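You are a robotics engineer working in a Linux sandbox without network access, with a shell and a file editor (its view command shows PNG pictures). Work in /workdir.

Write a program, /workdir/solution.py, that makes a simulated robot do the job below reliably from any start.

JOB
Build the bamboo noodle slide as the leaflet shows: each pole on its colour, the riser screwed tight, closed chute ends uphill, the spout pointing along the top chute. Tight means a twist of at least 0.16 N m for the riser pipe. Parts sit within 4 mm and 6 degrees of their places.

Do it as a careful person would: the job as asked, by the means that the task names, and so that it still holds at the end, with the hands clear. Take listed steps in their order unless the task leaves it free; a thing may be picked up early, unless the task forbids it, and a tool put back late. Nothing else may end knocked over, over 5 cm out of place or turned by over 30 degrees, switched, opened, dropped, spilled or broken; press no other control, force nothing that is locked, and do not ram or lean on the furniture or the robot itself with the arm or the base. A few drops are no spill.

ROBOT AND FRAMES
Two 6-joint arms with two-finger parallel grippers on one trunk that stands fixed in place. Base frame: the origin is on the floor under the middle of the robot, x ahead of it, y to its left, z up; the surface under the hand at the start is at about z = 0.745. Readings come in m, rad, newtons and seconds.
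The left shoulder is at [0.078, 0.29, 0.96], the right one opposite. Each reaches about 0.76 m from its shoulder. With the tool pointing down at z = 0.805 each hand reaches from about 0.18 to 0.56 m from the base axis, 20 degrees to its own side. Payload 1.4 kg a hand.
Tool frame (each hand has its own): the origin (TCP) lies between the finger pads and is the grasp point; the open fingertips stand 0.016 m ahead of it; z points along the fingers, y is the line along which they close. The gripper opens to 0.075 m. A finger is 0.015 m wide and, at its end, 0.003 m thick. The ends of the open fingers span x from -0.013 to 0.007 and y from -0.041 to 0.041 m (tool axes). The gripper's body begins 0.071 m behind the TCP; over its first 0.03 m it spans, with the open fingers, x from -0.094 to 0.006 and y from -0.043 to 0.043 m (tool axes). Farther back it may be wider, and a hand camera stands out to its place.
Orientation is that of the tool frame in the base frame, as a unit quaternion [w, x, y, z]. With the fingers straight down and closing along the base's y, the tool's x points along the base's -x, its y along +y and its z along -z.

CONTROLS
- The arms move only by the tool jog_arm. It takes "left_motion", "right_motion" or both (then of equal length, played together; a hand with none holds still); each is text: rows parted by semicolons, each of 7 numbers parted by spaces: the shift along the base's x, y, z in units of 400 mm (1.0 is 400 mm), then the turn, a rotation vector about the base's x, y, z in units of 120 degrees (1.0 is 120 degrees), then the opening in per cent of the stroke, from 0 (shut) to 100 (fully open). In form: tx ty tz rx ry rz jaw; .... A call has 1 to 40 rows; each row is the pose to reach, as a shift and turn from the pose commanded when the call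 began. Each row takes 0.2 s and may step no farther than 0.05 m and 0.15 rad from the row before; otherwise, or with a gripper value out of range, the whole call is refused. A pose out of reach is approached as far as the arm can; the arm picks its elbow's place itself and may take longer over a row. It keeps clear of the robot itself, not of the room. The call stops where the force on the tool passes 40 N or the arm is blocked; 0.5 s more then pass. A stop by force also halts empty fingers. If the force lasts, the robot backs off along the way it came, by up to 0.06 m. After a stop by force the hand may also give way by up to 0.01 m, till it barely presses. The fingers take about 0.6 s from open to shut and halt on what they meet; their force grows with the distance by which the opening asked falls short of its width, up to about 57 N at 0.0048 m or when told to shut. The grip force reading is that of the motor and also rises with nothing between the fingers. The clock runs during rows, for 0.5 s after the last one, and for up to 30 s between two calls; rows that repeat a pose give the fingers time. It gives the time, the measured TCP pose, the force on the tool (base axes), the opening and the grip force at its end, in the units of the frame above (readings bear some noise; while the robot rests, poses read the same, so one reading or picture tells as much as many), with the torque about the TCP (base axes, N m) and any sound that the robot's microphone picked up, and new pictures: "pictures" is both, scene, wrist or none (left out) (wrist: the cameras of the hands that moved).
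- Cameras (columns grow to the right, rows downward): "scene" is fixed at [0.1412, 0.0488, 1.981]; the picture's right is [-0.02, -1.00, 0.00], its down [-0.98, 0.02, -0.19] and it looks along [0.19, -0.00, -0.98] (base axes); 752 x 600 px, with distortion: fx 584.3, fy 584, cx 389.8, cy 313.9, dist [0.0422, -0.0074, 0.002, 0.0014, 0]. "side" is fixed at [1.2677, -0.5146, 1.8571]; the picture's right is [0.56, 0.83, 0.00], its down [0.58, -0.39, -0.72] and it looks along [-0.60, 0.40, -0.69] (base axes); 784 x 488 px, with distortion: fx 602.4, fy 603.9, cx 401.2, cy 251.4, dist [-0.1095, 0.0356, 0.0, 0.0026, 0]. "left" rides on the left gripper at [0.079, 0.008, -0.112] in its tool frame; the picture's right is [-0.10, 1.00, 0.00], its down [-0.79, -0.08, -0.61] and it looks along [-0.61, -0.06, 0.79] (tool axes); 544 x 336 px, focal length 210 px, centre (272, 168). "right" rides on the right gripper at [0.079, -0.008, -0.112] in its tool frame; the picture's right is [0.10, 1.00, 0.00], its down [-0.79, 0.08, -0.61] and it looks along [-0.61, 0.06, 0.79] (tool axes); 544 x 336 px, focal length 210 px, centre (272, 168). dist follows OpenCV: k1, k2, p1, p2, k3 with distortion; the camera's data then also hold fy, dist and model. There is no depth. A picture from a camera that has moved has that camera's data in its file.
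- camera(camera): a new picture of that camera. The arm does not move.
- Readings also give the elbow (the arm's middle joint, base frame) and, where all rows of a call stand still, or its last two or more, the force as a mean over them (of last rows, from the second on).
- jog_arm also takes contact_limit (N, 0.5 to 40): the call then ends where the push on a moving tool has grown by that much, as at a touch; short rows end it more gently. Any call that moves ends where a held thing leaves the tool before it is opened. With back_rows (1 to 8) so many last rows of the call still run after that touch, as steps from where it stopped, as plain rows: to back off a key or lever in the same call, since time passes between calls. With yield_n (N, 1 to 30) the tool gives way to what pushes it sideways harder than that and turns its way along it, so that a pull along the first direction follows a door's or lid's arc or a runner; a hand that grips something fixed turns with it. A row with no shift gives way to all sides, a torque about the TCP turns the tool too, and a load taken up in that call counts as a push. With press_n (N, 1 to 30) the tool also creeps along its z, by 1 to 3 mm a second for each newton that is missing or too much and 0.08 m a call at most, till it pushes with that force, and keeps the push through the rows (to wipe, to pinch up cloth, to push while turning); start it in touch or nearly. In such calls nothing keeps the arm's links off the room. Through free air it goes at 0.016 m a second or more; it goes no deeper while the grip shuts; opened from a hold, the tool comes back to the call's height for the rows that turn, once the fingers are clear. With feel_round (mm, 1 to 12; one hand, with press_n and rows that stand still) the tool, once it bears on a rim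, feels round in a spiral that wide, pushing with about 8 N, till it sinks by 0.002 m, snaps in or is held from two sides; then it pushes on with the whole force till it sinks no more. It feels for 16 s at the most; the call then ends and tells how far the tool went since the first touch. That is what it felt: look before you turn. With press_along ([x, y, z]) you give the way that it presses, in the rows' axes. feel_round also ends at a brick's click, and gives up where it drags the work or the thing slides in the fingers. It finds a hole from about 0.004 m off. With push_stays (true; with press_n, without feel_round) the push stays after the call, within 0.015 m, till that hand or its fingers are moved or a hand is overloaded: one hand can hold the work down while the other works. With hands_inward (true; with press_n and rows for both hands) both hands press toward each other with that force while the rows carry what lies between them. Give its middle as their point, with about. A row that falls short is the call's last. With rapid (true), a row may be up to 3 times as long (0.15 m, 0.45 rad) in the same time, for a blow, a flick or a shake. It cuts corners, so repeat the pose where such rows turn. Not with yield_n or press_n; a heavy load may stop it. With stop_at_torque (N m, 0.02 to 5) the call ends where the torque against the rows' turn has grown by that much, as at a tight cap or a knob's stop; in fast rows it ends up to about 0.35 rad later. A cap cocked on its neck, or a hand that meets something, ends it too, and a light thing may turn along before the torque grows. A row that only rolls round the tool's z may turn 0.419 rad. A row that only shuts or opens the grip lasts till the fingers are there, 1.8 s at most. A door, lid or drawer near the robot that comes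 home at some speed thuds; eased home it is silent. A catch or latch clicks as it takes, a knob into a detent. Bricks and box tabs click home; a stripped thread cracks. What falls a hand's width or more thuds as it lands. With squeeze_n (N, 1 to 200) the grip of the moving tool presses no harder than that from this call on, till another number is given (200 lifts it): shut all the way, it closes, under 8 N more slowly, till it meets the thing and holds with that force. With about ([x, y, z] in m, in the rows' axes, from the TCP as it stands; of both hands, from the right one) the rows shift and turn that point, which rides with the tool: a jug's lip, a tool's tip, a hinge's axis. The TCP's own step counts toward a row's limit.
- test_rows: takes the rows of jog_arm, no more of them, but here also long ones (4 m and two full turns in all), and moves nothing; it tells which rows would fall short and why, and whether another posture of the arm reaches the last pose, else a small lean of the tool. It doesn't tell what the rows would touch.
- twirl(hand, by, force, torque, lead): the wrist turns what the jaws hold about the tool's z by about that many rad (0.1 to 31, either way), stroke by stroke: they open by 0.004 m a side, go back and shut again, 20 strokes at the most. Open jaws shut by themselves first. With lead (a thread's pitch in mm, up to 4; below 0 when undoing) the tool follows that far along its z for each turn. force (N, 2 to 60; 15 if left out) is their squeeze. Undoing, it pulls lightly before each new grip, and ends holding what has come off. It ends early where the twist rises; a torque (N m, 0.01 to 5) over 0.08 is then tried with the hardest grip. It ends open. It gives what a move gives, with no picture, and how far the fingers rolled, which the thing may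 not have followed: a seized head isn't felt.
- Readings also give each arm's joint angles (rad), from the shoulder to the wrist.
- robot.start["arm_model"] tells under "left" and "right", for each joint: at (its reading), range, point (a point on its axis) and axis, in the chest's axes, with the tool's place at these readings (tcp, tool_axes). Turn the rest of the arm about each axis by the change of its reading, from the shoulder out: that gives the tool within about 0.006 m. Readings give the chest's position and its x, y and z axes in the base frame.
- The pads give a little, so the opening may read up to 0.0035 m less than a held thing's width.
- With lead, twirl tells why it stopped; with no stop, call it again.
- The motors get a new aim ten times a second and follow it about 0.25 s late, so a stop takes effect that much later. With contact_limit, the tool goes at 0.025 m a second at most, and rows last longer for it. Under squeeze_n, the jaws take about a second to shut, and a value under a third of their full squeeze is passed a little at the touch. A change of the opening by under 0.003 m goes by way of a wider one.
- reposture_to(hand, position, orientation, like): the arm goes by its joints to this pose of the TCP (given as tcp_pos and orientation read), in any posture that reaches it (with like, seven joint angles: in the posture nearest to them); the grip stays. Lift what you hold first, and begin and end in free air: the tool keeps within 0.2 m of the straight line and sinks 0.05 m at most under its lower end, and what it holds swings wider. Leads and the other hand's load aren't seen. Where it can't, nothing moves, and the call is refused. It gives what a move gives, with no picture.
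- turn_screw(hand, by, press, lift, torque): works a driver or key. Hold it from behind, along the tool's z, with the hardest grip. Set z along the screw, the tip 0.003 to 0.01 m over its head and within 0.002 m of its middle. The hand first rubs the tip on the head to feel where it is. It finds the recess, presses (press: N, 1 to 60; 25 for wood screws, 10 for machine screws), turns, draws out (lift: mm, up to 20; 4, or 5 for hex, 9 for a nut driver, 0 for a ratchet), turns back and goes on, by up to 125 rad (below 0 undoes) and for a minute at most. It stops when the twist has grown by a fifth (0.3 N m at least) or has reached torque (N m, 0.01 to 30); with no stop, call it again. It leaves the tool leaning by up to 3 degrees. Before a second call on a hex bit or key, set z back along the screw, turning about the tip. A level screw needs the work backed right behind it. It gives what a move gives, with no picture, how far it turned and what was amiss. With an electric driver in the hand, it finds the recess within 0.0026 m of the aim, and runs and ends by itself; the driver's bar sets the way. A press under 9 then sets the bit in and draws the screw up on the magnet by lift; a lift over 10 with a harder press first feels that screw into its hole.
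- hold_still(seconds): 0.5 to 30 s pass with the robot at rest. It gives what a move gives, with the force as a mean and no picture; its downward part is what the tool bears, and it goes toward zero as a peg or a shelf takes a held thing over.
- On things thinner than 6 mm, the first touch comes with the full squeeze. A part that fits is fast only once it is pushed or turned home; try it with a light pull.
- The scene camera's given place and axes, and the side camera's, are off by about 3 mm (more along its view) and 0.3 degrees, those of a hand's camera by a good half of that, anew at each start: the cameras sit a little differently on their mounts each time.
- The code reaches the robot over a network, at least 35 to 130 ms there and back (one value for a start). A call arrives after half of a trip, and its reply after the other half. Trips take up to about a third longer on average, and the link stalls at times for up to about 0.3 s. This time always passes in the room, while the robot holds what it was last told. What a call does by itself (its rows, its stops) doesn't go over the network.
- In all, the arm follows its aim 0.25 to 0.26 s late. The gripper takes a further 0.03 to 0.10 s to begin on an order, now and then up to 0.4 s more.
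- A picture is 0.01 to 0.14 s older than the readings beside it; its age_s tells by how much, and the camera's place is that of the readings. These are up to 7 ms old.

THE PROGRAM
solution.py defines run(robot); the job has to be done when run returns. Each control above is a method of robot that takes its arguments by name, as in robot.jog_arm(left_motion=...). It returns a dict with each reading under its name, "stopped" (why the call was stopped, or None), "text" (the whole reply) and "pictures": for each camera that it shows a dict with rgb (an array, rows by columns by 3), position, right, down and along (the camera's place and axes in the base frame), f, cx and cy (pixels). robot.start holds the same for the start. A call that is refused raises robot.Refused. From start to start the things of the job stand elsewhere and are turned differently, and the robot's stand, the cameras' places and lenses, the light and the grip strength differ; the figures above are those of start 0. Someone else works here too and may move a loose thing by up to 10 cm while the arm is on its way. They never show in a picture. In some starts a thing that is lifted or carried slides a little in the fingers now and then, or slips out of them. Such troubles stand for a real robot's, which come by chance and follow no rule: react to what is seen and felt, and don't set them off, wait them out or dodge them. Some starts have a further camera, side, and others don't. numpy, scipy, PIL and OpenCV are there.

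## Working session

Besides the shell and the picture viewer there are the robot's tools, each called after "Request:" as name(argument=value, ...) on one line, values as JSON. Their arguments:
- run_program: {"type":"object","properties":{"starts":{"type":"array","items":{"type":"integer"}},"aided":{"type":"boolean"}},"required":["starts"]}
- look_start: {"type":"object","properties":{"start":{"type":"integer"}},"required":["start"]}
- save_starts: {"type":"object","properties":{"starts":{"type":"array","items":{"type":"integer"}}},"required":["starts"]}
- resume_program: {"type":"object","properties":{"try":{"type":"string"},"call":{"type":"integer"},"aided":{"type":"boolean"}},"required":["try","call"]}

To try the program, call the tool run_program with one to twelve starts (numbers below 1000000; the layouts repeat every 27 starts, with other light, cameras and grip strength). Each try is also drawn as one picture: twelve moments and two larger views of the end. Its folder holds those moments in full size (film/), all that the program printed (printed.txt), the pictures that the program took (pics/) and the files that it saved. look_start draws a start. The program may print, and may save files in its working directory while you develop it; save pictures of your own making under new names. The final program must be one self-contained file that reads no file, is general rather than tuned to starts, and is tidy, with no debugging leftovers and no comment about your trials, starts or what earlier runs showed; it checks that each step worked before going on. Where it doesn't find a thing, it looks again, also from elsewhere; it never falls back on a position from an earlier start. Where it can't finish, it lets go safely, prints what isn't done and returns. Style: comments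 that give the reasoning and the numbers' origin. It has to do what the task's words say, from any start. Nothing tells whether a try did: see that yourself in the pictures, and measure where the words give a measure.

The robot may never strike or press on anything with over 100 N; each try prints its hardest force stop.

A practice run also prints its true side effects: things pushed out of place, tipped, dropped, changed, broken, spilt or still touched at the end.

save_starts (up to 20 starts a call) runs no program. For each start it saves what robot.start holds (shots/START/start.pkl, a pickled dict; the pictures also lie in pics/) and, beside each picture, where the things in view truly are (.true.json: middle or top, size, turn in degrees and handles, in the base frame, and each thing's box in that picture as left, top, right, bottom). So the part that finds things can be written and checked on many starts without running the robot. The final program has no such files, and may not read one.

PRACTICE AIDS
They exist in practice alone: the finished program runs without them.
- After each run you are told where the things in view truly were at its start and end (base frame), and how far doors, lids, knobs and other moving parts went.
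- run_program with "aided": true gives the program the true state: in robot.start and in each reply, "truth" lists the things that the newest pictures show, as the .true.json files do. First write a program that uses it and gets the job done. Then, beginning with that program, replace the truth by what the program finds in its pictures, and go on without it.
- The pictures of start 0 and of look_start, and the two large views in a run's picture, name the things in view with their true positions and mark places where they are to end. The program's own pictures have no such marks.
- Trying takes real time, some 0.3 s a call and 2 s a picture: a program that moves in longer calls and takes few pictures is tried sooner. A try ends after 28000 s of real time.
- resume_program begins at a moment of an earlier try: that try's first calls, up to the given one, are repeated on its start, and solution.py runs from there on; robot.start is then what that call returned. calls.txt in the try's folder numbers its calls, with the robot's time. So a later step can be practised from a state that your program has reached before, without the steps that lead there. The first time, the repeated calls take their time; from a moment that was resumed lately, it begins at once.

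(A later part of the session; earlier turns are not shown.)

```bash
cd /workdir && cat m/30_belief.py m/40_sight.py
```

```text
# ------------------------------------------------------------------------------------------ belief

class Belief:
    """The joint covariance of all small errors; each node keeps its own best values."""

    def __init__(self):
        self.P = np.zeros((0, 0))
        self.nodes = []

    def enrol(self, node, covariance):
        n, k = len(self.P), len(covariance)
        self.P = np.pad(self.P, (0, k))
        self.P[n:, n:] = covariance
        self.nodes.append(node)
        return slice(n, n + k)

    def correct(self, step):
        for node in self.nodes:
            node.correct(step[node.index])


class Body:
    """A thing or a camera, with its pose T in its parent's frame (None: the base frame)."""

    def __init__(self, belief, name, kind=None):
        self.belief, self.name, self.kind = belief, name, kind
        self.index = belief.enrol(self, np.zeros((6, 6)))
        self.parent, self.T = None, None       # T is None as long as the thing is not found
        self.site = None                       # the site that it was put into
        self.lost_at = None                    # where it went missing, till it has been searched for there
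        self.ends_seen = 0.0                   # for a chute: the evidence for which end is the closed one

    def put(self, parent, T, covariance):
        """Starts afresh from this pose in the base frame; the covariance is in the body's frame."""
        self.parent, self.T = parent, T if parent is None else inv(parent.pose()) @ T
        P = self.belief.P
        P[self.index, :] = P[:, self.index] = 0
        P[self.index, self.index] = covariance

    def lay(self, T, slide, swing):
        """Starts afresh from a pose in which it lies on a level surface."""
        self.put(None, T, np.zeros((6, 6)))
        self.loosen(self.lying(slide, swing))

    def lose(self):
        self.lost_at = self.middle()
        self.parent = self.T = self.site = None

    def loosen(self, covariance):
        self.belief.P[self.index, self.index] += covariance

    def correct(self, step):
        if self.T is not None and step.any():
            self.T = self.T @ twist(step * [1, 1, 1, 1, 1, self.kind is None or self.kind.period > 0])

    def pose(self):
        return self.T if self.parent is None else self.parent.pose() @ self.T

    def middle(self):
        return apply(self.pose(), self.kind.shape.middle)

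    def root(self):
        """The lowest of the things that it is stacked on."""
        return self.parent.root() if isinstance(self.parent, Body) and self.T is not None else self

    def on_root(self):
        return np.eye(4) if self.root() is self else self.parent.on_root() @ self.T

    def jacobian(self):
        """How the state moves the body, as a twist about the base frame's origin."""
        J = np.zeros((6, len(self.belief.P))) if self.parent is None else self.parent.jacobian()
        J[:, self.index] += adjoint(self.pose())
        return J

    def own(self, covariance, frame):
        """A covariance about the given frame, expressed in the body's own."""
        A = adjoint(inv(self.pose()) @ frame)
        return A @ covariance @ A.T

    def lying(self, slide, swing):
        """Covariance of a thing that rests on a level surface."""
        return self.own(spread(slide, slide, 0.0003, 0.004, 0.004, swing), shift(*self.middle()))

    def wobble(self):
        """Covariance of what a touch does to it: a part rocks in its seat, the board slides."""
        return spread(0.0005, 0.0005, 0.0001, 0.008, 0.008, 0.0) if self.parent else self.lying(0.0005, 0.002)


# --------------------------------------------------------------------------------------------- arm

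# The chain of robot.start["arm_model"]: each joint's axis and its place on the link before.
AXES = (2, 1, 1, 1, 0, 2)
LINKS = [shift(), shift(0.02), shift(z=0.264), shift(-0.06, 0, 0.245), shift(z=0.074), shift()]
TOOL = shift(0.044, 0, 0.1663)
LOWEST = np.array([-2.58, -1.5359, 0.0349, -1.5359, -1.5359, -2.0595])
HIGHEST = np.array([2.58, 2.0595, 3.0543, 1.5359, 1.5359, 2.0595])
STIFFNESS = np.array([80, 80, 80, 10, 10, 10])          # N m per rad: the torque read over the lag

# A finger is a slim pyramid with its flat front at x = 0.007: z, x of its back edge, thickness.
FINGER = np.array([(-0.066, -0.09, 0.024), (-0.056, -0.065, 0.025), (-0.04, -0.043, 0.0187),
                   (-0.022, -0.031, 0.0109), (-0.004, -0.02, 0.0052), (0.008, -0.0107, 0.0036),
                   (0.0141, -0.0045, 0.0021)])

# The rest of the arm as rods (link, from, to, radius); link 6 is the tool.
RODS = [(2, (0, -0.015, 0), (0, 0.015, 0), 0.05), (2, (-0.06, 0, 0.02), (-0.06, 0, 0.24), 0.04),
        (3, (0, 0, 0), (0, 0, 0.04), 0.044), (3, (-0.07, 0, 0.074), (0, 0, 0.074), 0.038),
        (6, (-0.044, 0, -0.16), (-0.044, 0, -0.1), 0.034), (6, (-0.01, 0, -0.115), (0.07, 0, -0.118), 0.009),
        (6, (0.083, 0, -0.118), (0.088, 0, -0.122), 0.02)]
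UPPER_ARM = (1, (0, 0, -0.06), (0, 0, 0.264), 0.048)


def finger_shape(side):
    rings = [[(0.007, 0, z), (0.007, side * t, z), (back, side * 0.002, z), (back, 0, z)][::side]
             for z, back, t in FINGER]
    return Shape(loft(rings, ["robot"] * len(FINGER), ["robot"] * 2))


def finger_balls():
    """Balls of the finger on the +y side when the jaws are shut."""
    balls = []
    for z in (0.0135, 0.007, 0.0, -0.009, -0.019, -0.031, -0.044, -0.058):
        back, thick = (np.interp(z, FINGER[:, 0], FINGER[:, k]) for k in (1, 2))
        for share in (0.0, 1.0) if z > 0.005 else (0.0, 0.5, 1.0):
            r = max(thick * (1 - 0.6 * share) / 2, 0.0022)
            balls.append(((0.007 - r) * (1 - share) + (back + r) * share, r, z, r))
    return np.array(balls)


FINGER_SHAPES = {side: finger_shape(side) for side in (1, -1)}
FINGER_BALLS = finger_balls()
# The palm, and the fingers' slide along its back edge, which is what comes lowest on a tilted hand.
PALM_BALLS = np.vstack([[(x, y, -0.081, 0.016) for x in np.linspace(-0.08, -0.008, 4) for y in (-0.034, -0.012, 0.012, 0.034)],
                        beads((-0.092, -0.036, -0.066), (-0.092, 0.036, -0.066), 0.01)])
PALM_SHAPE = Shape(box((-0.09, -0.043, -0.1), (0.011, 0.043, -0.066), "robot"))
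ROD_SHAPES = [(link, Shape(moved(along(a, b), rod(r, -math.dist(a, b) / 2 - r, math.dist(a, b) / 2 + r, "robot", 8))))
              for link, a, b, r in RODS + [UPPER_ARM]]


def hand_balls(opening):
    """The hand in the tool frame; the fingers come first."""
    finger = FINGER_BALLS + [0, opening / 2, 0, 0]
    return np.vstack([finger, finger * [1, -1, 1, 1], PALM_BALLS] + [beads(*r[1:]) for r in RODS if r[0] == 6])


def weight_torques(q):
    """Rough torque of the arm's own weight on each joint; it bends the arm a little."""
    a2, a3, a4 = np.moveaxis(np.cumsum(q[..., 1:4], -1), -1, 0)
    t4 = np.sin(a4) * (0.92 + 0.47 * np.cos(q[..., 4]))
    t3 = t4 + 4.4 * np.sin(a3) - 1.25 * np.cos(a3)
    return np.stack([0 * t3, t3 + 7.4 * np.sin(a2), t3, t4, 0.47 * np.sin(q[..., 4]) * np.cos(a4), 0 * t3], -1)


class Arm:
    """One arm: the readings q, and how the true joints differ from them."""

    OFFSET, FLEX, PLAY, SLOP, BASE = (slice(k, k + 6) for k in range(0, 30, 6))
    SLOP_SIGMA = np.array([0.0016, 0.001, 0.001, 0.002, 0.002, 0.002])

    def __init__(self, belief, name):
        self.belief, self.name = belief, name
        self.side = 1 if name == "left" else -1
        self.shoulder = shift(0.06, 0.3 * self.side, 0.96)
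        # The hand is said to be off by 2 to 6 degrees, most of which sits in the light wrist joints.
        self.errors = np.zeros(30)
        self.errors[self.FLEX] = 0, 0.0006, 0.0005, 0.008, 0.01, 0
        self.errors[self.PLAY] = -0.0007, 0, 0, 0, -0.0011, -0.0017
        self.index = belief.enrol(self, spread(
            (0.012, 0.012, 0.015, 0.04, 0.04, 0.04), (0, 0.0003, 0.0003, 0.004, 0.005, 0),
            (0.001, 0, 0, 0.0007, 0.001, 0.001), self.SLOP_SIGMA, [0.005] * 3, [0.007] * 3))
        self.q, self.lean = None, np.zeros(6)   # lean: the side of its play that each joint lies on
        self.width, self.force, self.moment = STROKE, np.zeros(3), np.zeros(3)
        self.aimed, self.opening = None, STROKE     # the readings and the opening last asked for
        self.load, self.grip = None, None

    def chain(self, q):
        frames, T = [], self.shoulder
        for j, (axis, link) in enumerate(zip(AXES, LINKS)):
            T = T @ link @ turn(axis, q[..., j])
            frames.append(T)
        return np.stack(frames + [T @ TOOL], -3)

    def as_read(self, q):
        return self.chain(q)[..., 6, :, :]

    def base(self):
        return self.shoulder @ twist(self.errors[self.BASE]) @ inv(self.shoulder)

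    def bend(self, q):
        e = self.errors
        return e[self.OFFSET] + e[self.FLEX] * weight_torques(q) + e[self.PLAY] * self.lean + e[self.SLOP]

    def links(self, q):
        return self.base() @ self.chain(q + self.bend(q))

    def pose(self):
        return self.links(self.q)[6]

    def solve(self, T, margin=0.04):
        """Readings that truly bring the tool to T, and whether they keep off the joints' stops."""
        T = inv(self.base() @ self.shoulder) @ T @ inv(TOOL)
        w = T[..., :3, 3]
        q1 = np.arctan2(w[..., 1], w[..., 0])
        M = turn(2, -q1) @ T
        pitch = wrap(np.arctan2(M[..., 0, 2], M[..., 2, 2]) - PI / 2) + PI / 2
        r, z = M[..., 0, 3] - 0.02 - 0.074 * np.sin(pitch), w[..., 2] - 0.074 * np.cos(pitch)
        upper, fore, crank = 0.264, math.hypot(0.06, 0.245), math.atan2(0.06, 0.245)
        cosine = (r * r + z * z - upper ** 2 - fore ** 2) / (2 * upper * fore)
        elbow = np.arccos(np.clip(cosine, -1, 1))
        q2 = np.arctan2(r, z) - np.arctan2(fore * np.sin(elbow), upper + fore * np.cos(elbow))
        q = np.stack([q1, q2, elbow + crank, pitch - q2 - elbow - crank,
                      -np.arcsin(np.clip(M[..., 1, 2], -1, 1)), np.arctan2(M[..., 1, 0], M[..., 1, 1])], -1)
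        q = q - self.bend(q - self.bend(q))
        return q, (q[..., 2] > crank + 0.15 + 3 * margin) & (elbow > 0) & (self.slack(q) > margin) & (M[..., 0, 3] > 0.065)

    @staticmethod
    def slack(q):
        return np.minimum(q - LOWEST, HIGHEST - q).min(-1)

    def screws(self, frames):
        """Twist about the base frame's origin that each joint causes."""
        axes = np.array([frames[j][:3, axis] for j, axis in enumerate(AXES)])
        return np.c_[np.cross(frames[:6, :3, 3], axes), axes].T

    def give(self, q, force):
        """How far the command has to lead the joints for the tool to push with this force."""
        frames = self.chain(q)
        return force @ (adjoint(shift(*-frames[6][:3, 3])) @ self.screws(frames))[:3] / STIFFNESS

    def jacobian(self):
        S = self.screws(self.links(self.q))
        J = np.zeros((6, len(self.belief.P)))
        J[:, self.index] = np.hstack([S, S * weight_torques(self.q), S * self.lean, S, adjoint(self.shoulder)])
        return J

    def correct(self, step):
        self.errors += step

    def read(self, reply):
        j, s = reply[self.name + "_joint angles"], -self.side
        q = np.array([s * j[0], j[1], j[3], j[4], s * (j[5] - PI / 2), s * j[6]])
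        # Angles come rounded to 1 mrad, the tool's place to 0.1 mm: the latter sharpens the former.
        frames = self.chain(q)
        J = (adjoint(shift(*-frames[6][:3, 3])) @ self.screws(frames))[:3]
        q += J.T @ np.linalg.solve(J @ J.T + 0.01 * np.eye(3), reply[self.name + "_tcp_pos"] - frames[6][:3, 3])
        if self.q is None:
            self.aimed = q
        elif np.abs(q - self.q).max() > 0.0015:
            # What the model leaves out changes as the joints travel, so it is forgotten bit by bit.
            self.lean = np.clip(self.lean + (q - self.q) / 0.01, -1, 1)
            keep = np.exp(-np.abs(q - self.q) / 0.3 - np.abs(q - self.q).max() / 0.6 - 0.02)
            k, P = np.arange(self.index.start, self.index.stop)[self.SLOP], self.belief.P
            self.errors[self.SLOP] *= keep
            P[k, :] *= keep[:, None]
            P[:, k] *= keep
            P[k, k] += (1 - keep ** 2) * self.SLOP_SIGMA ** 2
        self.q, self.width = q, reply[self.name + "_gripper_width"]
        self.force = np.array(reply.get(self.name + "_mean force", reply[self.name + "_wrist_force"]))
        self.moment = np.array(reply[self.name + "_moment"])

    def fingers(self):
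        return [(FINGER_SHAPES[s], self.pose() @ shift(y=s * self.width / 2)) for s in (1, -1)]

    def hull(self, with_camera):
        frames = self.links(self.q)
        shapes = ROD_SHAPES if with_camera else ROD_SHAPES[:-3] + ROD_SHAPES[-1:]
        return [(PALM_SHAPE, frames[6])] + [(shape, frames[link]) for link, shape in shapes]


# ------------------------------------------------------------------------------------------- sight

COLOUR_TABLE = np.array([c or (0, 0, 99, 99, -99, 99) for c in COLOURS.values()], np.float32)


def likeness(tint, paint):
    """How well colours fit materials, from 0 to 1; dark pixels are noisier and get more room."""
    c = COLOUR_TABLE[paint]
    grain = 0.0006 * np.exp(-2 * tint[..., 2])
    off = np.maximum(np.maximum(c[..., 4] - tint[..., 2], tint[..., 2] - c[..., 5]), 0) / 0.15
    d2 = ((tint[..., 0] - c[..., 0]) ** 2 / (c[..., 2] ** 2 + grain)
          + (tint[..., 1] - c[..., 1]) ** 2 / (c[..., 3] ** 2 + 2 * grain) + off ** 2)
    return 1 / (1 + (d2 / 4) ** 2)


def sample(image, uv):
    flat = uv.reshape(-1, 2).astype(np.float32)
    rows = np.pad(flat, ((0, 1024 - len(flat) % 1024), (0, 0))).reshape(-1, 1024, 2)
    values = cv2.remap(image, rows, None, cv2.INTER_LINEAR, borderMode=cv2.BORDER_REPLICATE)
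    return values.reshape((-1,) + image.shape[2:])[:len(flat)].reshape(uv.shape[:-1] + image.shape[2:])


def given_pose(picture):
    axes = np.array([picture["right"], picture["down"], picture["along"]], float).T
    return pose(Rotation.from_matrix(axes).as_matrix(), picture["position"])


class View:
    """One picture, freed of lens distortion."""

    def __init__(self, picture, camera):
        self.camera, self.T = camera, camera.pose()
        self.f = np.array([picture["f"], picture.get("fy", picture["f"])], float)
        self.c = np.array([picture["cx"], picture["cy"]], float) - 0.5
        self.rgb = np.asarray(picture["rgb"], np.float32)[:, :, :3].copy()
        self.size = np.array(self.rgb.shape[1::-1])
        if np.any(picture.get("dist")):
            K = np.array([[self.f[0], 0, self.c[0]], [0, self.f[1], self.c[1]], [0, 0, 1]])
            maps = cv2.initUndistortRectifyMap(K, np.array(picture["dist"], float), None, K,
                                               self.rgb.shape[1::-1], cv2.CV_32FC1)
            self.rgb = cv2.remap(self.rgb, *maps, cv2.INTER_CUBIC).clip(0, 255)
        self.robot = []                        # the robot's own shapes as they stood
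        self.seen = {}                         # for each thing: edge points confirmed, and expected

    def pixels(self, P):
        return P[..., :2] / np.maximum(P[..., 2:], 1e-3) * self.f + self.c

    def shows(self, P, border=3):
        uv = self.pixels(P)
        return (P[..., 2] > 0.02) & (uv > border).all(-1) & (uv < self.size - 1 - border).all(-1)

    def tint(self, rgb):
        L = np.log(rgb + 4) - self.camera.grey
        return np.stack([L[..., 0] - L[..., 1], L[..., 1] - L[..., 2], L[..., 1]], -1)


class Rays:
    """Tells what lies behind a pixel, given shapes and their poses in the base frame."""

    def __init__(self, view, things):
        self.view, back = view, inv(view.T)
        triangles, paint, owner = [], [], []
        for i, (shape, T) in enumerate(things):
            T = back @ T
            facing = shape.normals @ inv(T)[:3, 3] > shape.levels
            triangles.append(apply(T, shape.points)[shape.faces[facing]])
            paint.append(shape.paint[facing])
            owner.append(np.full(facing.sum(), i))
        t = np.vstack(triangles)
        uv = t[..., :2] / np.maximum(t[..., 2:], 1e-4) * view.f + view.c
        lo, hi = uv.min(1), uv.max(1)
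        k = (t[..., 2].max(1) > 0.02) & (hi > 0).all(1) & (lo < view.size - 1).all(1)
        t, self.paint, self.owner = t[k], np.concatenate(paint)[k], np.concatenate(owner)[k]
        self.lo, self.hi = lo[k].astype(np.float32), hi[k].astype(np.float32)
        self.walls = np.cross(t[:, [1, 2, 0]], t[:, [2, 0, 1]])
        self.volume = (t[:, 0] * self.walls[:, 0]).sum(1)

    def nearest(self, uv, i, j):
        """Depth, material and owner at the pixels, trying pixel i with triangle j."""
        depth, paint, owner = np.full(len(uv), 9.0), np.full(len(uv), ANY), np.full(len(uv), -1)
        ray = np.c_[(uv - self.view.c) / self.view.f, np.ones(len(uv))]
        w = np.einsum("nab,nb->na", self.walls[j], ray[i])
        inside = (w.max(1) <= 0) & (w.sum(1) < 0)
        z = self.volume[j[inside]] / w[inside].sum(1)
        order = np.argsort(-z)
        i, j = i[inside][order], j[inside][order]
        depth[i], paint[i], owner[i] = z[order], self.paint[j], self.owner[j]
        return depth, paint, owner

    def at(self, uv):
        k = np.flatnonzero((self.hi >= uv.min(0)).all(1) & (self.lo <= uv.max(0)).all(1))
        u, v = uv.astype(np.float32).T[:, :, None]
        i, j = np.nonzero((u >= self.lo[k, 0]) & (u <= self.hi[k, 0]) & (v >= self.lo[k, 1]) & (v <= self.hi[k, 1]))
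        return self.nearest(uv, i, k[j])

    def image(self, step):
        """The same for every step-th pixel of the whole picture."""
        w, h = (self.view.size + step - 1) // step
        lo = np.ceil(self.lo / step).clip(0, [w, h]).astype(int)
        span = np.maximum(np.floor(self.hi / step).clip(-1, [w - 1, h - 1]).astype(int) - lo + 1, 0)
        count = span.prod(1)
        j = np.repeat(np.arange(len(lo)), count)
        row, column = np.divmod(np.arange(len(j)) - (np.cumsum(count) - count)[j], span[j, 0])
        v, u = grid(np.arange(h), np.arange(w))
        found = self.nearest(np.c_[u, v] * float(step), (lo[j, 1] + row) * w + lo[j, 0] + column, j)
        return [a.reshape(h, w) for a in found]


class Trace:
    """The visible edges of one shape in one view, and the picture's edges that may be theirs.

    Its seven unknowns are the shape's twist in the camera's frame and a swelling of its outline,
    which bloom and blur cause and which must not pass for a change of distance."""

    SPACING = 3.0

    def __init__(self, rays, me, shape, T):
        self.view = view = rays.view
        T = inv(view.T) @ T
        facing = (shape.normals @ inv(T)[:3, 3] > shape.levels)[shape.sides]
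        ends = apply(T, shape.points)[shape.edges[(facing[:, 0] != facing[:, 1]) | (facing[:, 0] & shape.sharp)]]
        a, b = ends[:, 0], ends[:, 1]
        steps = norm(np.cross(a, b)) / np.maximum((a[:, 2] + b[:, 2]) / 2, 0.04) ** 2 * view.f[0] / self.SPACING
        steps = np.minimum(steps, 150) * (np.maximum(a[:, 2], b[:, 2]) > 0.02)
        total = np.cumsum(steps)
        marks = np.arange(0.5, steps.sum())
        k = np.searchsorted(total, marks)
        P = b[k] + (a[k] - b[k]) * ((total[k] - marks) / steps[k])[:, None]
        inside = view.shows(P)
        P, k = P[inside], k[inside]
        self.count = len(P)
        if not self.count:
            return
        uv = view.pixels(P)
        n = unit(view.pixels(P + 1e-4 * unit(b[k] - a[k])) - uv)[:, ::-1] * [-1, 1]
        beside = uv + n * np.array([-0.15, 0.15, -1.6, 1.6])[:, None, None]
        depth, paint, owner = (x.reshape(4, -1) for x in rays.at(beside.reshape(-1, 2)))
        mine = owner == me
        masked = (paint == ROBOT) & ~mine & (depth < P[:, 2] + 0.01)
        ok = (depth[:2].min(0) > P[:, 2] - 0.0015) & mine[:2].any(0) & ~masked.any(0)
        P, self.uv, self.n, self.paint, mine = P[ok], uv[ok], n[ok], paint[2:, ok], mine[:, ok]
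        self.count = len(P)
        if not self.count:
            return
        # A crease between faces of one colour may be lit alike on both sides: its lack proves nothing.
        self.telling = self.paint[0] != self.paint[1]
        g = np.c_[self.n * view.f / P[:, 2:], -(self.n * view.f * P[:, :2]).sum(1) / P[:, 2] ** 2]
        self.J = np.c_[g, np.cross(P, g), mine[0] * 1.0 - mine[1]]
        # Noise of half a pixel, and the models are good to about half a millimetre.
        self.weight = np.where(self.telling, 1, 0.4) / (0.5 ** 2 + (0.0005 * view.f[0] / P[:, 2]) ** 2)
        # What all edges of a thing share does not average out.
        middle = P.mean(0)
        A = adjoint(shift(*middle))
        self.floor = np.diag([0.0] * 6 + [0.25 ** 2])
        self.floor[:6, :6] = A @ spread([0.0002 + 0.12 * middle[2] / view.f[0]] * 3, [0.0015] * 3) @ A.T

    def scan(self, reach):
        """Finds the three best edges across each point that have the right colours on both sides."""
        self.reach = reach
        t = np.arange(-2 * math.ceil(reach) - 5, 2 * math.ceil(reach) + 6) / 2
        line = self.uv[:, None] + self.n[:, None] * t[:, None]
        aside = self.n[:, None, ::-1] * [1, -1]
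        colour = sum(sample(self.view.rgb, line + aside * s) for s in (-1, 0, 1)) / 3
        slope = norm(colour[:, 5:-3] - colour[:, 3:-5])
        before, here, after = slope[:, :-2], slope[:, 1:-1], slope[:, 2:]
        tint = self.view.tint(colour)
        fit = ((0.08 + 0.92 * likeness(tint[:, 1:-9], self.paint[0][:, None]))
               * (0.08 + 0.92 * likeness(tint[:, 9:-1], self.paint[1][:, None])))
        sharp = np.clip((here / (colour[:, 5:-5].mean(2) + 25) - 0.03) / 0.13, 0, 1)
        score = sharp * fit * ((here >= before) & (here > after))
        best = np.argsort(-score * np.exp(-(t[5:-5] / reach) ** 2 / 2), 1)[:, :3]
        offset = t[5:-5] + 0.25 * (before - after) / np.minimum(before - 2 * here + after, -1e-6)
        self.score = np.take_along_axis(score, best, 1)
        self.offset = np.take_along_axis(offset, best, 1).clip(-99, 99)

    def equations(self, y, blur):
        pull = self.score / (1 + ((self.offset - (self.J @ y)[:, None]) / blur) ** 2) ** 2
        target = (pull * self.offset).sum(1) / (pull.sum(1) + 1e-9)
        weighted = self.J.T * (pull.max(1) * self.weight / max(1, blur))
        return weighted @ self.J, weighted @ target

    def hits(self, moves):
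        """From 0 to 1, whether each point lies on an edge once it is moved by so many pixels."""
        close = np.exp(-((self.offset - moves[..., None]) / 1.3) ** 2)
        return (np.minimum(2.5 * self.score, 1) * close).max(-1) * self.telling

    def confirmed(self, y):
        """How many points that ought to show as edges do, and how many there are."""
        return self.hits(self.J @ y).sum(), self.telling.sum()


def align(traces, jacobians, P, taken, reach):
    """One round of fitting: from the prior covariance P and the step taken so far to the whole step.

    Returns that step, the loss of covariance, and each trace's own seven unknowns."""
    A = np.vstack([np.pad(J, ((0, 1), (0, 0))) for J in jacobians])
    blocks = [slice(k, k + 7) for k in range(0, len(A), 7)]
    S = A @ P @ A.T
    for trace, b in zip(traces, blocks):
        S[b, b] += trace.floor
        doubt = np.sqrt(((trace.J @ S[b, b]) * trace.J).sum(1).mean())
        trace.scan(np.clip(2.5 * doubt + 1, 2, reach))
    before, y, H, g = A @ taken, np.zeros(len(A)), np.zeros_like(S), np.zeros(len(A))
    for share in (0.6, 0.45, 0.33, 0.24, 0.17, 0.12, 0.1):
        for trace, b in zip(traces, blocks):
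            H[b, b], g[b] = trace.equations(y[b], max(share * trace.reach, 0.9))
        M = np.eye(len(A)) + H @ S
        k = np.linalg.solve(M, g + H @ before)
        y = S @ k - before
    AP = A @ P
    return AP.T @ k, AP.T @ np.linalg.solve(M, H) @ AP, [y[b] for b in blocks]
```

```bash
cd /workdir && cat m/50_world.py m/55_sites.py
```

```text
# ------------------------------------------------------------------------------------------- world

BENCH_SHAPE = Shape(box((0.15, -0.7, 0.7), (0.85, 1.0, TABLE_Z), "bench"))
SHELF = (-0.2, -0.44, 0.796), (0.166, 0.44, 0.858)      # the arms stand on it; it overhangs the bench
SHELF_SHAPE = Shape(box(*SHELF, "robot"))


class World:
    """The robot and the things around it, as far as they are known."""

    def __init__(self, start):
        self.belief = belief = Belief()
        self.arms = [Arm(belief, "left"), Arm(belief, "right")]
        self.read(start)
        self.surveying = True
        self.cameras = {}
        for name, picture in start["pictures"].items():
            camera = self.cameras[name] = Body(belief, name)
            camera.grey, camera.greys, camera.looks = None, [], 0
            arm = {a.name: a for a in self.arms}.get(name)
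            if arm:
                mount = inv(arm.as_read(arm.q)) @ given_pose(picture)
                camera.put(arm, arm.pose() @ mount, spread([0.002] * 3, [0.003] * 3))
                arm.camera = camera
            else:
                camera.put(None, given_pose(picture), spread(0.003, 0.003, 0.005, [0.004] * 3))
        self.board, self.rack, self.leaflet, self.riser, self.tub, self.strainer, self.spout = (
            Body(belief, name, kind()) for name, kind in (
                ("board", board_kind), ("rack", rack_kind), ("leaflet", leaflet_kind), ("riser", riser_kind),
                ("tub", tub_kind), ("strainer", strainer_kind), ("spout", spout_kind)))
        self.poles = {c: Body(belief, c + " pole", pole_kind(c)) for c in PEGS}
        self.chutes = {s: Body(belief, s + " chute", chute_kind(s)) for s in CHUTE_LONG}
        self.forks = [Body(belief, "fork", fork_kind()) for _ in PEGS]
        self.things = [self.board, self.rack, self.leaflet, self.riser, self.tub, self.strainer, self.spout,
                       *self.poles.values(), *self.chutes.values(), *self.forks]
        for name, pipe in {**self.poles, "riser": self.riser}.items():
            pipe.parent, pipe.T = self.rack, shift(*RACK_SLOTS[name], RACK_THICK)
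            pipe.loosen(spread(0.0007, 0.0007, 0.0003, 0.008, 0.008, 0))

    def read(self, reply):
        for arm in self.arms:
            arm.read(reply)

    def other(self, arm):
        return self.arms[arm is self.arms[0]]

    def known(self, but=()):
        return [b for b in self.things if b.root().T is not None and b not in but]

    def robot_shapes(self, camera):
        fingers = [f for arm in self.arms for f in arm.fingers()]
        return fingers + [s for arm in self.arms for s in arm.hull(arm is not camera.parent)]

    def rays(self, view, first):
        return Rays(view, first + view.robot + [(BENCH_SHAPE, np.eye(4)), (SHELF_SHAPE, np.eye(4))])

    def scenery(self, but=()):
        return [(b.kind.shape, b.pose()) for b in self.known(but)]

    def balance(self, view):
        """Learns the camera's colour for the bench: the commonest near-grey where it should be."""
        bare = self.rays(view, self.scenery()).image(6)[1] == BENCH
        L = np.log(cv2.blur(view.rgb, (3, 3))[::6, ::6][bare] + 4)
        chroma, middle = -np.diff(L), np.zeros(2)
        for width in (0.22, 0.12, 0.07):
            near = (norm(chroma - middle) < width) & (L[:, 1] > 3.6) & (L[:, 1] < 5.2)
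            if near.sum() < 30:
                break
            middle = np.median(chroma[near], 0)
        else:
            level = np.percentile(L[near, 1], 60)
            view.camera.greys.append((near.sum(), level + middle[0], level, level - middle[1]))
        greys = np.array(view.camera.greys or [(1, 4.4, 4.4, 4.4)])
        view.camera.grey = np.average(greys[:, 1:], 0, greys[:, 0]).astype(np.float32)

    def view(self, name, picture):
        view = View(picture, self.cameras[name])
        view.robot, view.camera.lens = self.robot_shapes(view.camera), view
        if len(view.camera.greys) < 8:
            self.balance(view)
        return view

    def observe(self, view):
        """Corrects the whole belief by a picture of the present moment."""
        camera, belief, bodies = view.camera, self.belief, self.known()
        taken = np.zeros(len(belief.P))
        camera.looks += 1
        reach, doubted = 30, set()
        for last in (False, False, False, True):
            view.T, view.robot = camera.pose(), self.robot_shapes(camera)
            shapes = self.scenery()
            rays = self.rays(view, shapes)
            nodes = list(enumerate(bodies))
            if camera.parent and camera.looks <= 4:
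                # Its own fingers show how a hand's camera sits on its mount.
                first = len(bodies) + 2 * self.arms.index(camera.parent)
                nodes += [(first, camera.parent), (first + 1, camera.parent)]
            pairs = [(node, Trace(rays, i, *(shapes + view.robot)[i])) for i, node in nodes if node not in doubted]
            pairs = [(node, trace) for node, trace in pairs if trace.count >= 8]
            if not pairs:
                return view
            back, moves = adjoint(inv(view.T)), camera.jacobian()
            step, loss, ys = align([t for _, t in pairs], [back @ (node.jacobian() - moves) for node, _ in pairs],
                                   belief.P, taken, reach)
            belief.correct(step - taken)
            taken = step
            widest = max(trace.reach for _, trace in pairs)
            reach = max(2, widest / 3)
            for (node, trace), y in zip(pairs, ys):
                hits, count = trace.confirmed(y)
                view.seen[node] = hits, count
            failed = {node for node, _ in pairs if node in bodies and view.seen[node][0] < 0.3 * view.seen[node][1]}
            if widest < 4:
                if not failed:
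                    break
                doubted |= failed
        belief.P -= loss
        belief.P = (belief.P + belief.P.T) / 2
        view.T = camera.pose()
        return view

    def foresee(self, arm, q, bodies, A):
        """The variance of A times the state that would be left after a look from this posture."""
        camera, known, P = arm.camera, self.known(), self.belief.P
        now, arm.q = arm.q, q
        view = copy.copy(camera.lens)
        view.T, view.robot = camera.pose(), self.robot_shapes(camera)
        rays, moves = self.rays(view, self.scenery()), camera.jacobian()
        arm.q = now
        for body in bodies:
            trace = Trace(rays, known.index(body), body.kind.shape, body.pose())
            if trace.count >= 8:
                JP = np.pad(adjoint(inv(view.T)) @ (body.jacobian() - moves), ((0, 1), (0, 0)))
                S, JP = JP @ P @ JP.T + trace.floor, JP @ P
                H = (trace.J.T * trace.weight * trace.telling / 2) @ trace.J
                P = P - JP.T @ np.linalg.solve(np.eye(7) + H @ S, H) @ JP
        return np.trace(A @ P @ A.T)
# ------------------------------------------------------------------------------------------- sites

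class Site:
    """Where a part belongs: a pose on a support, and how far it slides down into it. Along the guided
    axes a peg or a fork leaves it no choice."""

    def __init__(self, support, local, depth=0.0, guided=(0, 1), threaded=False):
        self.support, self.local, self.depth, self.guided, self.threaded = support, local, depth, guided, threaded
        self.tries, self.tight, self.passed = 0, False, False

    def pose(self):
        return self.local if self.support is None else self.support.pose() @ self.local

    def on_board(self):
        """Its pose if all that lies under it were exactly in place."""
        return self.support.site.on_board() @ self.local if self.support.site else self.pose()

    def miss(self, part, frame=None):
        """The part's pose in the site's frame, turned to the nearest of the ways that look alike."""
        m = inv(self.pose() if frame is None else frame) @ part.pose()
        yaw = heading(m)
        return m @ turn(2, (wrap(yaw, part.kind.period) if part.kind.period else 0.0) - yaw)

    def fits(self, part):
        """The task allows 4 mm and 6 degrees. Some of that is kept for errors of sight: less with each
        try, and none once the part has passed. Along a guided axis half of a miss is such an error."""
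        if part.site is not self or self.threaded:
            return part.site is self and self.tight
        kept, middle = 0 if self.passed else max(1.2 - 0.2 * self.tries, 0), part.kind.shape.middle
        misses = np.array([self.miss(part), self.miss(part, self.on_board())])
        off = (apply(misses, middle) - middle) * [0.5 if axis in self.guided else 1 for axis in range(3)]
        return norm(off).max() < 0.004 - 0.0015 * kept and norm(rotvec(misses)).max() < (6 - 1.5 * kept) * DEG

    def doubt(self, part):
        """How the state moves the part against the site, as a twist about the part's foot."""
        J = part.jacobian() - (0 if self.support is None else self.support.jacobian())
        return adjoint(inv(part.pose())) @ J


# The leaflet's chutes in its order: the upper and the lower fork that each lies in, and how far the foot
# of its closed end stands out uphill of the upper one, as measured in the leaflet's plan.
RUNS = {"medium": ("red", "post", 0.0487), "short": ("blue", "white", 0.0358), "long": ("yellow", "black", 0.0539)}


def chute_place(size):
    upper, lower, overhang = RUNS[size]
    a, b = (np.r_[PEGS.get(k, POST), POLE_LONG.get(k, POST_HIGH) + SADDLE_HIGH] for k in (upper, lower))
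    slope = math.asin(unit(a - b)[2])
    # It rests on the downhill edge of each saddle, 11 mm from the saddle's middle.
    frame = shift(*a + 0.011 * math.tan(slope) * UP) @ turn(2, math.atan2(*(b - a)[1::-1])) @ turn(1, slope)
    return frame @ shift(CHUTE_LONG[size] / 2 - overhang / math.cos(slope))


@contextmanager
def as_built(steps):
    """Lets the parts of these steps seem to be in their sites for a while."""
    pairs = [(site, parts[k % len(parts)]) for step in steps for k, (site, parts) in enumerate(step)]
    now = [(part.parent, part.T) for _, part in pairs]
    for site, part in pairs:
        part.parent, part.T = site.support, site.local
    yield
    for (_, part), (parent, T) in zip(pairs, now):
        part.parent, part.T = parent, T


def leaflet_steps(world):
    """The leaflet's steps in order. Each lists its sites, and for each site the parts that fit it."""
    board = world.board
    riser = [(Site(board, shift(*STUD, FLANGE_HIGH), STUD_HIGH - FLANGE_HIGH, threaded=True), [world.riser])]
    # The tall poles stand farthest away and come first, so that no hand has to reach over a near one.
    order = sorted(PEGS, key=POLE_LONG.get, reverse=True)
    ways = {c: turn(2, heading(chute_place(size))) for size, run in RUNS.items() for c in run[:2]}
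    poles = [(Site(board, shift(*PEGS[c]), PEG_HIGH), [world.poles[c]]) for c in order]
    forks = [(Site(world.poles[c], shift(z=POLE_LONG[c]) @ ways[c], PIN_HIGH), world.forks) for c in order]
    tub = [(Site(board, shift(*TUB_SEAT), 0.008, ()), [world.tub])]
    sunk = STRAINER_HIGH - RIM_THICK
    strainer = [(Site(world.tub, shift(z=TUB_HIGH - sunk), sunk, ()), [world.strainer])]
    chutes = [[(Site(board, chute_place(size), 0.01, (1,)), [world.chutes[size]])] for size in RUNS]
    spout = [(Site(world.riser, shift(z=RISER_LONG) @ turn(2, heading(chute_place("long"))), NIPPLE_HIGH), [world.spout])]
    return [riser, poles, forks, tub, strainer, *chutes, spout]
```

```bash
cd /workdir && cat m/60_plan.py
```

```text
# ---------------------------------------------------------------------------------------- planning

FURNITURE = [block(*SHELF), drum(0.045, 0.8, 2.0, -0.01),
             drum(0.06, 0.8, 1.0, 0.06, 0.3), drum(0.06, 0.8, 1.0, 0.06, -0.3),
             # Other people's work stands beyond these lines.
             block((0.15, 0.78, 0.6), (2, 2, 1.05)), block((0.15, -2, 0.6), (2, -0.7, 1.05))]
FAR = 0.04                                    # larger gaps are not told apart
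JOINT_REACH = np.array([0.5, 0.5, 0.45, 0.3, 0.22, 0.14])     # rough lever of each joint


def gaps(solids, points, radii):
    """Gap between each ball and the nearest solid; points is (..., balls, 3)."""
    P, r = points.reshape(-1, 3), np.broadcast_to(radii, points.shape[:-1]).ravel()
    gap = np.full(len(P), FAR)
    if not len(P):
        return gap.reshape(points.shape[:-1])
    lo, hi = (P - r[:, None] - FAR).T.copy(), (P + r[:, None] + FAR).T.copy()
    least, most = lo.min(1), hi.max(1)
    for T, half, corner, pad in solids:
        extent = np.abs(T[:3, :3]) @ half + pad
        a, b = T[:3, 3] - extent, T[:3, 3] + extent
        if (a > most).any() or (b < least).any():
            continue
        k = np.flatnonzero((lo[2] < b[2]) & (lo[1] < b[1]) & (hi[1] > a[1]) & (lo[0] < b[0]) & (hi[0] > a[0]))
        d = np.abs((P[k] - T[:3, 3]) @ T[:3, :3]) - half + [corner, corner, 0]
        flat = np.hypot(*np.maximum(d[:, :2], 0).T) + np.minimum(d[:, :2].max(1), 0) - corner
        full = np.hypot(np.maximum(flat, 0), np.maximum(d[:, 2], 0)) + np.minimum(np.maximum(flat, d[:, 2]), 0)
        gap[k] = np.minimum(gap[k], full - pad - r[k])
    return gap.reshape(points.shape[:-1])


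def placed(solids, T):
    return [s._replace(T=T @ s.T) for s in solids]


def capsule(a, b, r):
    return Solid(along(a, b), np.array([0, 0, math.dist(a, b) / 2]), 0.0, r)


def arm_solids(arm, q, opening):
    frames = arm.links(q)
    solids = [s for link, a, b, r in RODS + [UPPER_ARM] for s in placed([capsule(a, b, r)], frames[link])]
    hand = [block((-0.094, -0.048, -0.098), (0.007, 0.048, -0.066))]
    for (z0, back, thick), (z1, _, _) in zip(FINGER, FINGER[1:]):
        hand += [block((back, y, z0), (0.007, y + thick, z1)) for y in (opening / 2, -opening / 2 - thick)]
    return solids + placed(hand, frames[6])


ARM_BALLS = [(link, beads(a, b, r)) for link, a, b, r in RODS if link < 6]
FINGER_COUNT = 2 * len(FINGER_BALLS)


class Room:
    """What one arm has to keep off."""

    def __init__(self, world, arm, but=(), extra=(), alone=False):
        self.arm, other = arm, world.other(arm)
        bodies = [b for b in world.known(but) if b.parent is not arm and not (alone and b.parent is other)]
        self.solids = FURNITURE + [s for b in bodies for s in placed(b.kind.solids, b.pose())] + list(extra)
        if not alone:
            self.solids += arm_solids(other, other.q, other.width)
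        self.opaque = list(self.solids)
        # As long as things are missing, the room that they may take up is shunned.
        if world.leaflet.T is None or world.rack.T is None:
            self.solids.append(block((0.55 if world.rack.T is not None else 0.39, -1, 0.6), (2, 1, 1.03)))
        if world.surveying:
            self.solids.append(block((0.15, -1, 0.6), (2, 1, 0.8 if world.board.T is not None else 0.87)))

    def gap(self, q, opening, load=None):
        """Least gap at each posture. The load is given as balls in the tool frame.

        The fingertips are placed more exactly than the rest, which therefore counts as fatter."""
        frames = self.arm.links(q)
        balls = hand_balls(0.0)
        balls[FINGER_COUNT:, 3] += 0.003
        part = np.zeros(len(balls))
        part[:FINGER_COUNT] = np.sign(balls[:FINGER_COUNT, 1]) / 2
        if load is not None:
            balls, part = np.vstack([balls, load]), np.r_[part, np.zeros(len(load))]
        tool = frames[..., 6, :, :]
        points = apply(tool, balls[:, :3]) + tool[..., None, :3, 1] * (np.asarray(opening)[..., None] * part)[..., None]
        upper = apply(inv(frames[..., 1, :, :]), points)
        upper[..., 2] -= upper[..., 2].clip(0, 0.264)
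        own = (norm(upper) - balls[:, 3] - UPPER_ARM[3]).min(-1)
        points = np.concatenate([points] + [apply(frames[..., k, :, :], b[:, :3]) for k, b in ARM_BALLS], -2)
        radii = np.concatenate([balls[:, 3]] + [b[:, 3] + 0.005 for _, b in ARM_BALLS])
        # Heights are known best of all, so for the fingertips a gap to the bench counts threefold.
        over = points[..., 2] - radii - TABLE_Z
        over[..., :FINGER_COUNT] *= 3
        return np.minimum(np.minimum(gaps(self.solids, points, radii), over).min(-1), own)


def load_balls(arm):
    if arm.load is None:
        return None
    balls = arm.load.kind.balls
    return np.c_[apply(arm.load.T, balls[:, :3]), balls[:, 3]]


def span(a, b):
    return norm((b - a) * JOINT_REACH)


def route(room, start, goal, opening, load=None):
    """Postures between which the arm can move straight by its joints, or None.

    Where the straight way is barred, a tree of free moves is grown from each end until they meet."""
    arm, ends, rng = room.arm, np.array([start, goal]), np.random.default_rng(0)
    at_ends, widening = room.gap(ends, opening, load), 0.08

    def free_part(a, b):
        """The postures from a toward b, as far as they are free, and whether that is all the way."""
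        q = np.linspace(a, b, int(span(a, b) / 0.012) + 2)[1:]
        # 18 mm are kept for the arm's lag, and less only next to an end that has less.
        wanted = np.minimum(0.018, (at_ends - 0.002 + widening * span(q[:, None], ends)).min(1))
        # Over the shoulder's own axis the first joint would be left to chance.
        wrist = apply(inv(arm.shoulder @ turn(2, q[:, 0])) @ arm.chain(q)[:, 4], np.zeros(3))
        n = np.cumprod((room.gap(q, opening, load) > wanted) & (wrist[:, 0] > 0.06)).sum()
        return q[:n], n == len(q)

    def grow(tree, target):
        stem = tree[span(np.array([branch[-1] for branch in tree]), target).argmin()]
        q, reached = free_part(stem[-1], target)
        tree += [stem + [node] for node in q[::-5][::-1]]
        return reached and tree[-1]

    def somewhere(size):
        q = start + rng.uniform(-0.5, 1.5, 6 if rng.random() < 0.5 else 1).clip(0, 1) * (goal - start)
        lifted, ok = arm.solve(shift(*size * (unit(rng.normal(size=3)) + 0.6 * UP)) @ arm.links(q)[6])
        q = lifted if ok and rng.random() < 0.5 else q + rng.normal(size=6) * size * [2, 2, 2, 3, 2, 2]
        return q.clip(np.maximum(LOWEST, [-9, -9, 0.5, -9, -9, -9]) + 0.1, HIGHEST - 0.1)

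    if free_part(start, goal)[1]:
        return ends
    trees = [[start]], [[goal]]
    for k in range(1200):
        if k % 200 == 0:
            # Most ways lead over the things, so each tree gets a trunk that rises straight up. The way
            # out of a pocket stays narrow for a while, so each round asks less of it than the last.
            for tree, end in zip(trees, ends):
                trunk, ok = arm.solve(shift(z=np.arange(1, 8) * 0.04) @ arm.links(end)[6])
                widening = 0.08 / (1 + k / 200)
                for q in trunk[ok]:
                    grow(tree, q)
        grow(trees[k % 2], somewhere(rng.uniform(0.02, min(0.1 + k / 400, 0.35))))
        met = grow(trees[1 - k % 2], trees[k % 2][-1][-1])
        if met:
            break
    else:
        return None
    way = trees[0][-1] + trees[1][-1][-2::-1]
    for _ in range(40):
        i, j = np.sort(rng.integers(len(way) - 1, size=2))
        a, b = (way[n] + rng.random() * (way[n + 1] - way[n]) for n in (i, j))
        if i < j and free_part(a, b)[1]:
            way[i + 1:j + 1] = a, b
    short, i = [start], 0
    while i < len(way) - 1:
        i = next(j for j in range(len(way) - 1, i, -1) if j == i + 1 or free_part(way[i], way[j])[1])
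        short.append(way[i])
    return np.array(short)


def strain(arm, q):
    """Cost of a posture near a joint's stop or with the elbow nearly straight."""
    return np.maximum(0.3 - arm.slack(q), 0) * 3 + np.maximum(0.9 - q[..., 2], 0) * 2


def crowding(gap):
    return np.where(gap > 0.002, 0.004 / np.maximum(gap, 0.002) - 0.1, np.inf)


RISE, BACK_OFF = 0.04, 0.055

# A grip put to use at a site: the tool's pose is the site's, times copy, times the grip's own.
# The open hand comes from the offset way_in; slide is the part's way out from under the shelf.
# "before" is the same grip at the site that the part comes from.
Hold = namedtuple("Hold", "cost arm grip copy way_in slide before", defaults=[None] * 4)


def way_from_under(solids, kind, T):
    """The level move that gets a part out from under the shelf and keeps best off other things."""
    points = apply(T, kind.shape.points)
    under = points[(np.abs(points[:, 1]) < SHELF[1][1] + 0.01) & (points[:, 2] < SHELF[0][2] + 0.003)]
    need = SHELF[1][0] + 0.016 - under[:, 0].min(initial=1)
    if need < 0.01:
        return np.zeros(3)
    ways = need * np.c_[np.ones(9), np.linspace(-1.2, 1.2, 9), np.zeros(9)]
    balls = apply(T, kind.balls[:, :3]) + ways[:, None, None] * np.array([0.5, 1])[:, None, None]
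    free = gaps(solids, balls, kind.balls[:, 3]).min((1, 2))
    return ways[np.argmax(np.minimum(free, 0.012) - 0.1 * norm(ways))]


def holds(world, part, site, offers, taking=False, held=False):
    """Those of the offered holds that work at the site, with its cost added, the cheapest first.

    Taking and putting down are the same path, run both ways: the open hand comes in or leaves
    along its own z or upright, and the closed hand lifts or lowers the part upright."""
    kind, T, found = part.kind, site.pose(), []
    copy_, skew = grid(np.arange(len(kind.copies)), kind.skews if taking and T[2, 2] > 0.9 else [0.0])
    copies, own = kind.copies[copy_] @ turn(2, skew), placed(kind.solids, T)
    top = apply(T, kind.shape.points)[:, 2].max()
    body = hand_balls(0.0)[FINGER_COUNT:]
    # A grip that is yet to be made needs some room for the way that it turns out.
    spare = not held
    for arm in world.arms:
        mine = [hold for hold in offers if hold.arm is arm]
        if not mine:
            continue
        tools = T @ copies[:, None] @ np.array([hold.grip.T for hold in mine])
        q, ok = arm.solve(tools, 0.02 + 0.05 * spare)
        if spare:
            ok[ok] = gaps(own, apply(tools[ok], body[:, :3]), body[:, 3]).min(-1) > 0.008
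        if not ok.any():
            continue
        (c, g), q = np.nonzero(ok), q[ok]
        # The strainer is gripped just over the tub's rim, so the tub must not count against it.
        room = Room(world, arm, [part] + [world.tub] * (site.support is world.tub), alone=True)
        opening = np.minimum(np.array([hold.grip.opening for hold in mine])[g] + 0.06 * np.abs(skew[c]), STROKE)
        allowance = 0.002 * (not spare)
        gap = room.gap(q, opening) + allowance
        c, g, q, opening, gap = (a[gap > 0.002] for a in (c, g, q, opening, gap))
        if not len(c):
            continue
        tool = tools[c, g]

        def sweep(steps):
            postures, fine = arm.solve(shift(*np.moveaxis(np.array(steps), -1, 0)) @ tool, 0.015 + 0.035 * spare)
            return np.where(fine.all(0), room.gap(postures, opening).min(0) + allowance, -1), postures[-1]

        ways = np.array([-BACK_OFF * tool[:, :3, 2], np.tile(BACK_OFF * UP, (len(tool), 1))])
        free = np.array([sweep([way * share for share in (0.3, 0.65, 1)])[0] for way in ways])
        # Upright, the fingers only get clear of the part if they hold it near its top.
        free[1, (tool[:, 2, 3] < top - 0.035) | (np.abs(tool[:, 2, 1]) > 0.1) | (skew[c] != 0)] = -1
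        way_in = ways[(free[1] > free[0] + 0.002) * 1, np.arange(len(tool))]
        slide = way_from_under(room.solids[1:], kind, T) if taking else np.zeros(3)
        lifted, high = sweep([[slide + share * RISE * UP] for share in (0.0 if slide.any() else 0.5, 1)])
        cost = (np.array([hold.cost for hold in mine])[g] + crowding(np.min([gap, free.max(0), lifted], 0))
                + np.maximum(strain(arm, q), strain(arm, high)) + 2.5 * np.abs(skew[c]))
        order = np.argsort(cost)[:np.isfinite(cost).sum()]
        for k in order[np.unique(g[order], return_index=True)[1]]:
            grip = mine[g[k]].grip._replace(opening=opening[k])
            found.append(Hold(cost[k], arm, grip, copies[c[k]], way_in[k], slide, mine[g[k]]))
    return sorted(found, key=lambda hold: hold.cost)


def level_under(world, xy, but=()):
    """Height of the surface that a thing at these places would rest on."""
    z = np.full(len(xy), TABLE_Z)
    for body in (world.board, world.rack):
        if body.T is not None and body not in but:
            plate = body.kind.solids[0]
            local = apply(inv(body.pose() @ plate.T), np.c_[xy, z])
            z[(np.abs(local[:, :2]) < plate.half[:2]).all(1)] = (body.pose() @ plate.T)[2, 3] + plate.half[2]
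    return z


def stations(world, part, rests, rng, shunned=()):
    """Free places on the bench or the board at which a part can be set down to be gripped anew."""
    kind, (x, y) = part.kind, world.board.T[:2, 3]
    plates = (world.board, world.rack)
    solids = [s for b in world.known([part]) for s in placed(b.kind.solids[b in plates:], b.pose())] + list(shunned)
    # The bench is sure to reach this far around the board.
    lo, hi = np.array([max(x - 0.125, SHELF[1][0] + 0.01), y - 0.46]), np.array([x + 0.3, y + 0.5])
    for _ in range(8000):
        T = shift(*rng.uniform(lo, hi)) @ turn(2, rng.uniform(-PI, PI)) @ rests[rng.integers(len(rests))]
        balls, r = apply(T, kind.balls[:, :3]), kind.balls[:, 3:]
        rim = np.vstack([balls[:, :2] + (r + 0.006) * way for way in ((1, 0), (-1, 0), (0, 1), (0, -1))])
        level = level_under(world, rim)
        if np.ptp(level) == 0 and (rim > lo).all() and (rim < hi).all():
            column = balls + UP * (level[0] + np.array([0, 0.03, 0.06]))[:, None, None]
            if gaps(solids, column, r[:, 0]).min() > 0.015:
                yield Site(None, shift(z=level[0]) @ T)


# One transfer of a part: the hold is the one at the site, and its "before" the one to take it with.
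Move = namedtuple("Move", "cost part site hold")
REGRIP = 1.2                                   # what setting a part down and taking it again costs


def lies_over(world, part):
    """A part that lies on or over this one, so that lifting would drive the two into each other."""
    balls = apply(part.pose(), part.kind.balls[:, :3]) + UP * np.linspace(0, RISE + 0.01, 6)[:, None, None]
    for other in world.known([part]):
        gap = gaps(placed(other.kind.solids, other.pose()), balls, part.kind.balls[:, 3]).min(1)
        if other.kind.balls is not None and gap.min() < min(gap[0], 0) - 0.005:
            return other
    return None


def all_offers(world, part, rng, whim=0.0):
    return [Hold(grip.cost + whim * rng.random(), arm, grip) for arm in world.arms for grip in part.kind.grips]


def ways_to_take(world, part, offers):
    return [] if lies_over(world, part) else holds(world, part, Site(None, part.pose()), offers, taking=True)


def steady_rests(kind):
    """The tallest pipes would not stand safely on their own."""
    return [rest for rest in kind.rests if kind.shape.middle[2] < 0.1 or rest[2, 2] < 0.5]


def set_aside(world, part, taken, rng, held=False):
    """The cheapest move of the part, with one of these holds, to any free place; or None."""
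    rests = steady_rests(part.kind)
    for some in (rests[:1], rests) if taken else ():
        moves = [Move(hold.cost, part, site, hold) for site in islice(stations(world, part, some, rng), 150)
                 for hold in holds(world, part, site, taken, held=held)[:1]]
        if moves:
            return min(moves, key=lambda move: move.cost)
    return None


def dig_out(world, part, rng):
    """The first move toward getting a part into the open: its own, or one of what hinders it most."""
    tried = []
    while part and part not in tried:
        tried.append(part)
        offers = all_offers(world, part, rng)
        move = set_aside(world, part, ways_to_take(world, part, offers), rng)
        if move:
            return move

        def relief(other):
            T, other.T = other.T, None
            count = len(ways_to_take(world, part, offers))
            other.T = T
            return count - math.dist(other.middle(), part.middle()) + 0.1 * (other in world.chutes.values())

        near = [b for b in world.known(tried + [world.riser]) if b.kind.balls is not None
                and math.dist(b.middle()[:2], part.middle()[:2]) < 0.1 + b.kind.shape.radius]
        part = lies_over(world, part) or max(near, key=relief, default=None)
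    return None


def next_move(world, part, goal, rng, whim=0.0, direct=True, regrip=True):
    """The first transfer on the cheapest way to the goal, or None. Whim varies a second try."""
    offers, held = all_offers(world, part, rng, whim), part.parent in world.arms
    if held:
        taken = [Hold(0.0, part.parent, part.parent.grip._replace(T=inv(part.T)))]
    else:
        taken = ways_to_take(world, part, offers)

    def moves_to(site, then=0.0):
        return [Move(hold.cost + then, part, site, hold) for hold in holds(world, part, site, taken, held=held)[:1]]

    moves = moves_to(goal) if direct else []
    if not regrip or not taken or (moves and moves[0].cost < taken[0].cost + REGRIP + held):
        return moves[0] if moves else None
    onward, steady = holds(world, part, goal, offers), steady_rests(part.kind)
    # Each round allows for one more change of grip.
    for rests in (steady[:1], steady, steady):
        further = {}
        for k, site in enumerate(islice(stations(world, part, rests, rng), 300)):
            for up in holds(world, part, site, onward)[:1]:
                moves += moves_to(site, REGRIP + up.cost)
                for hold in [] if moves else holds(world, part, site, offers):
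                    cost = min(hold.cost + REGRIP + up.cost, further.get(id(hold.before), Hold(np.inf, None, None)).cost)
                    further[id(hold.before)] = hold.before._replace(cost=cost)
            if moves and min(move.cost for move in moves) < taken[0].cost + REGRIP + 0.8 + k / 40:
                break
        if moves:
            break
        onward = onward + list(further.values())
    if held and not moves:
        return set_aside(world, part, taken, rng, held)
    return min(moves, key=lambda move: move.cost, default=None)
```

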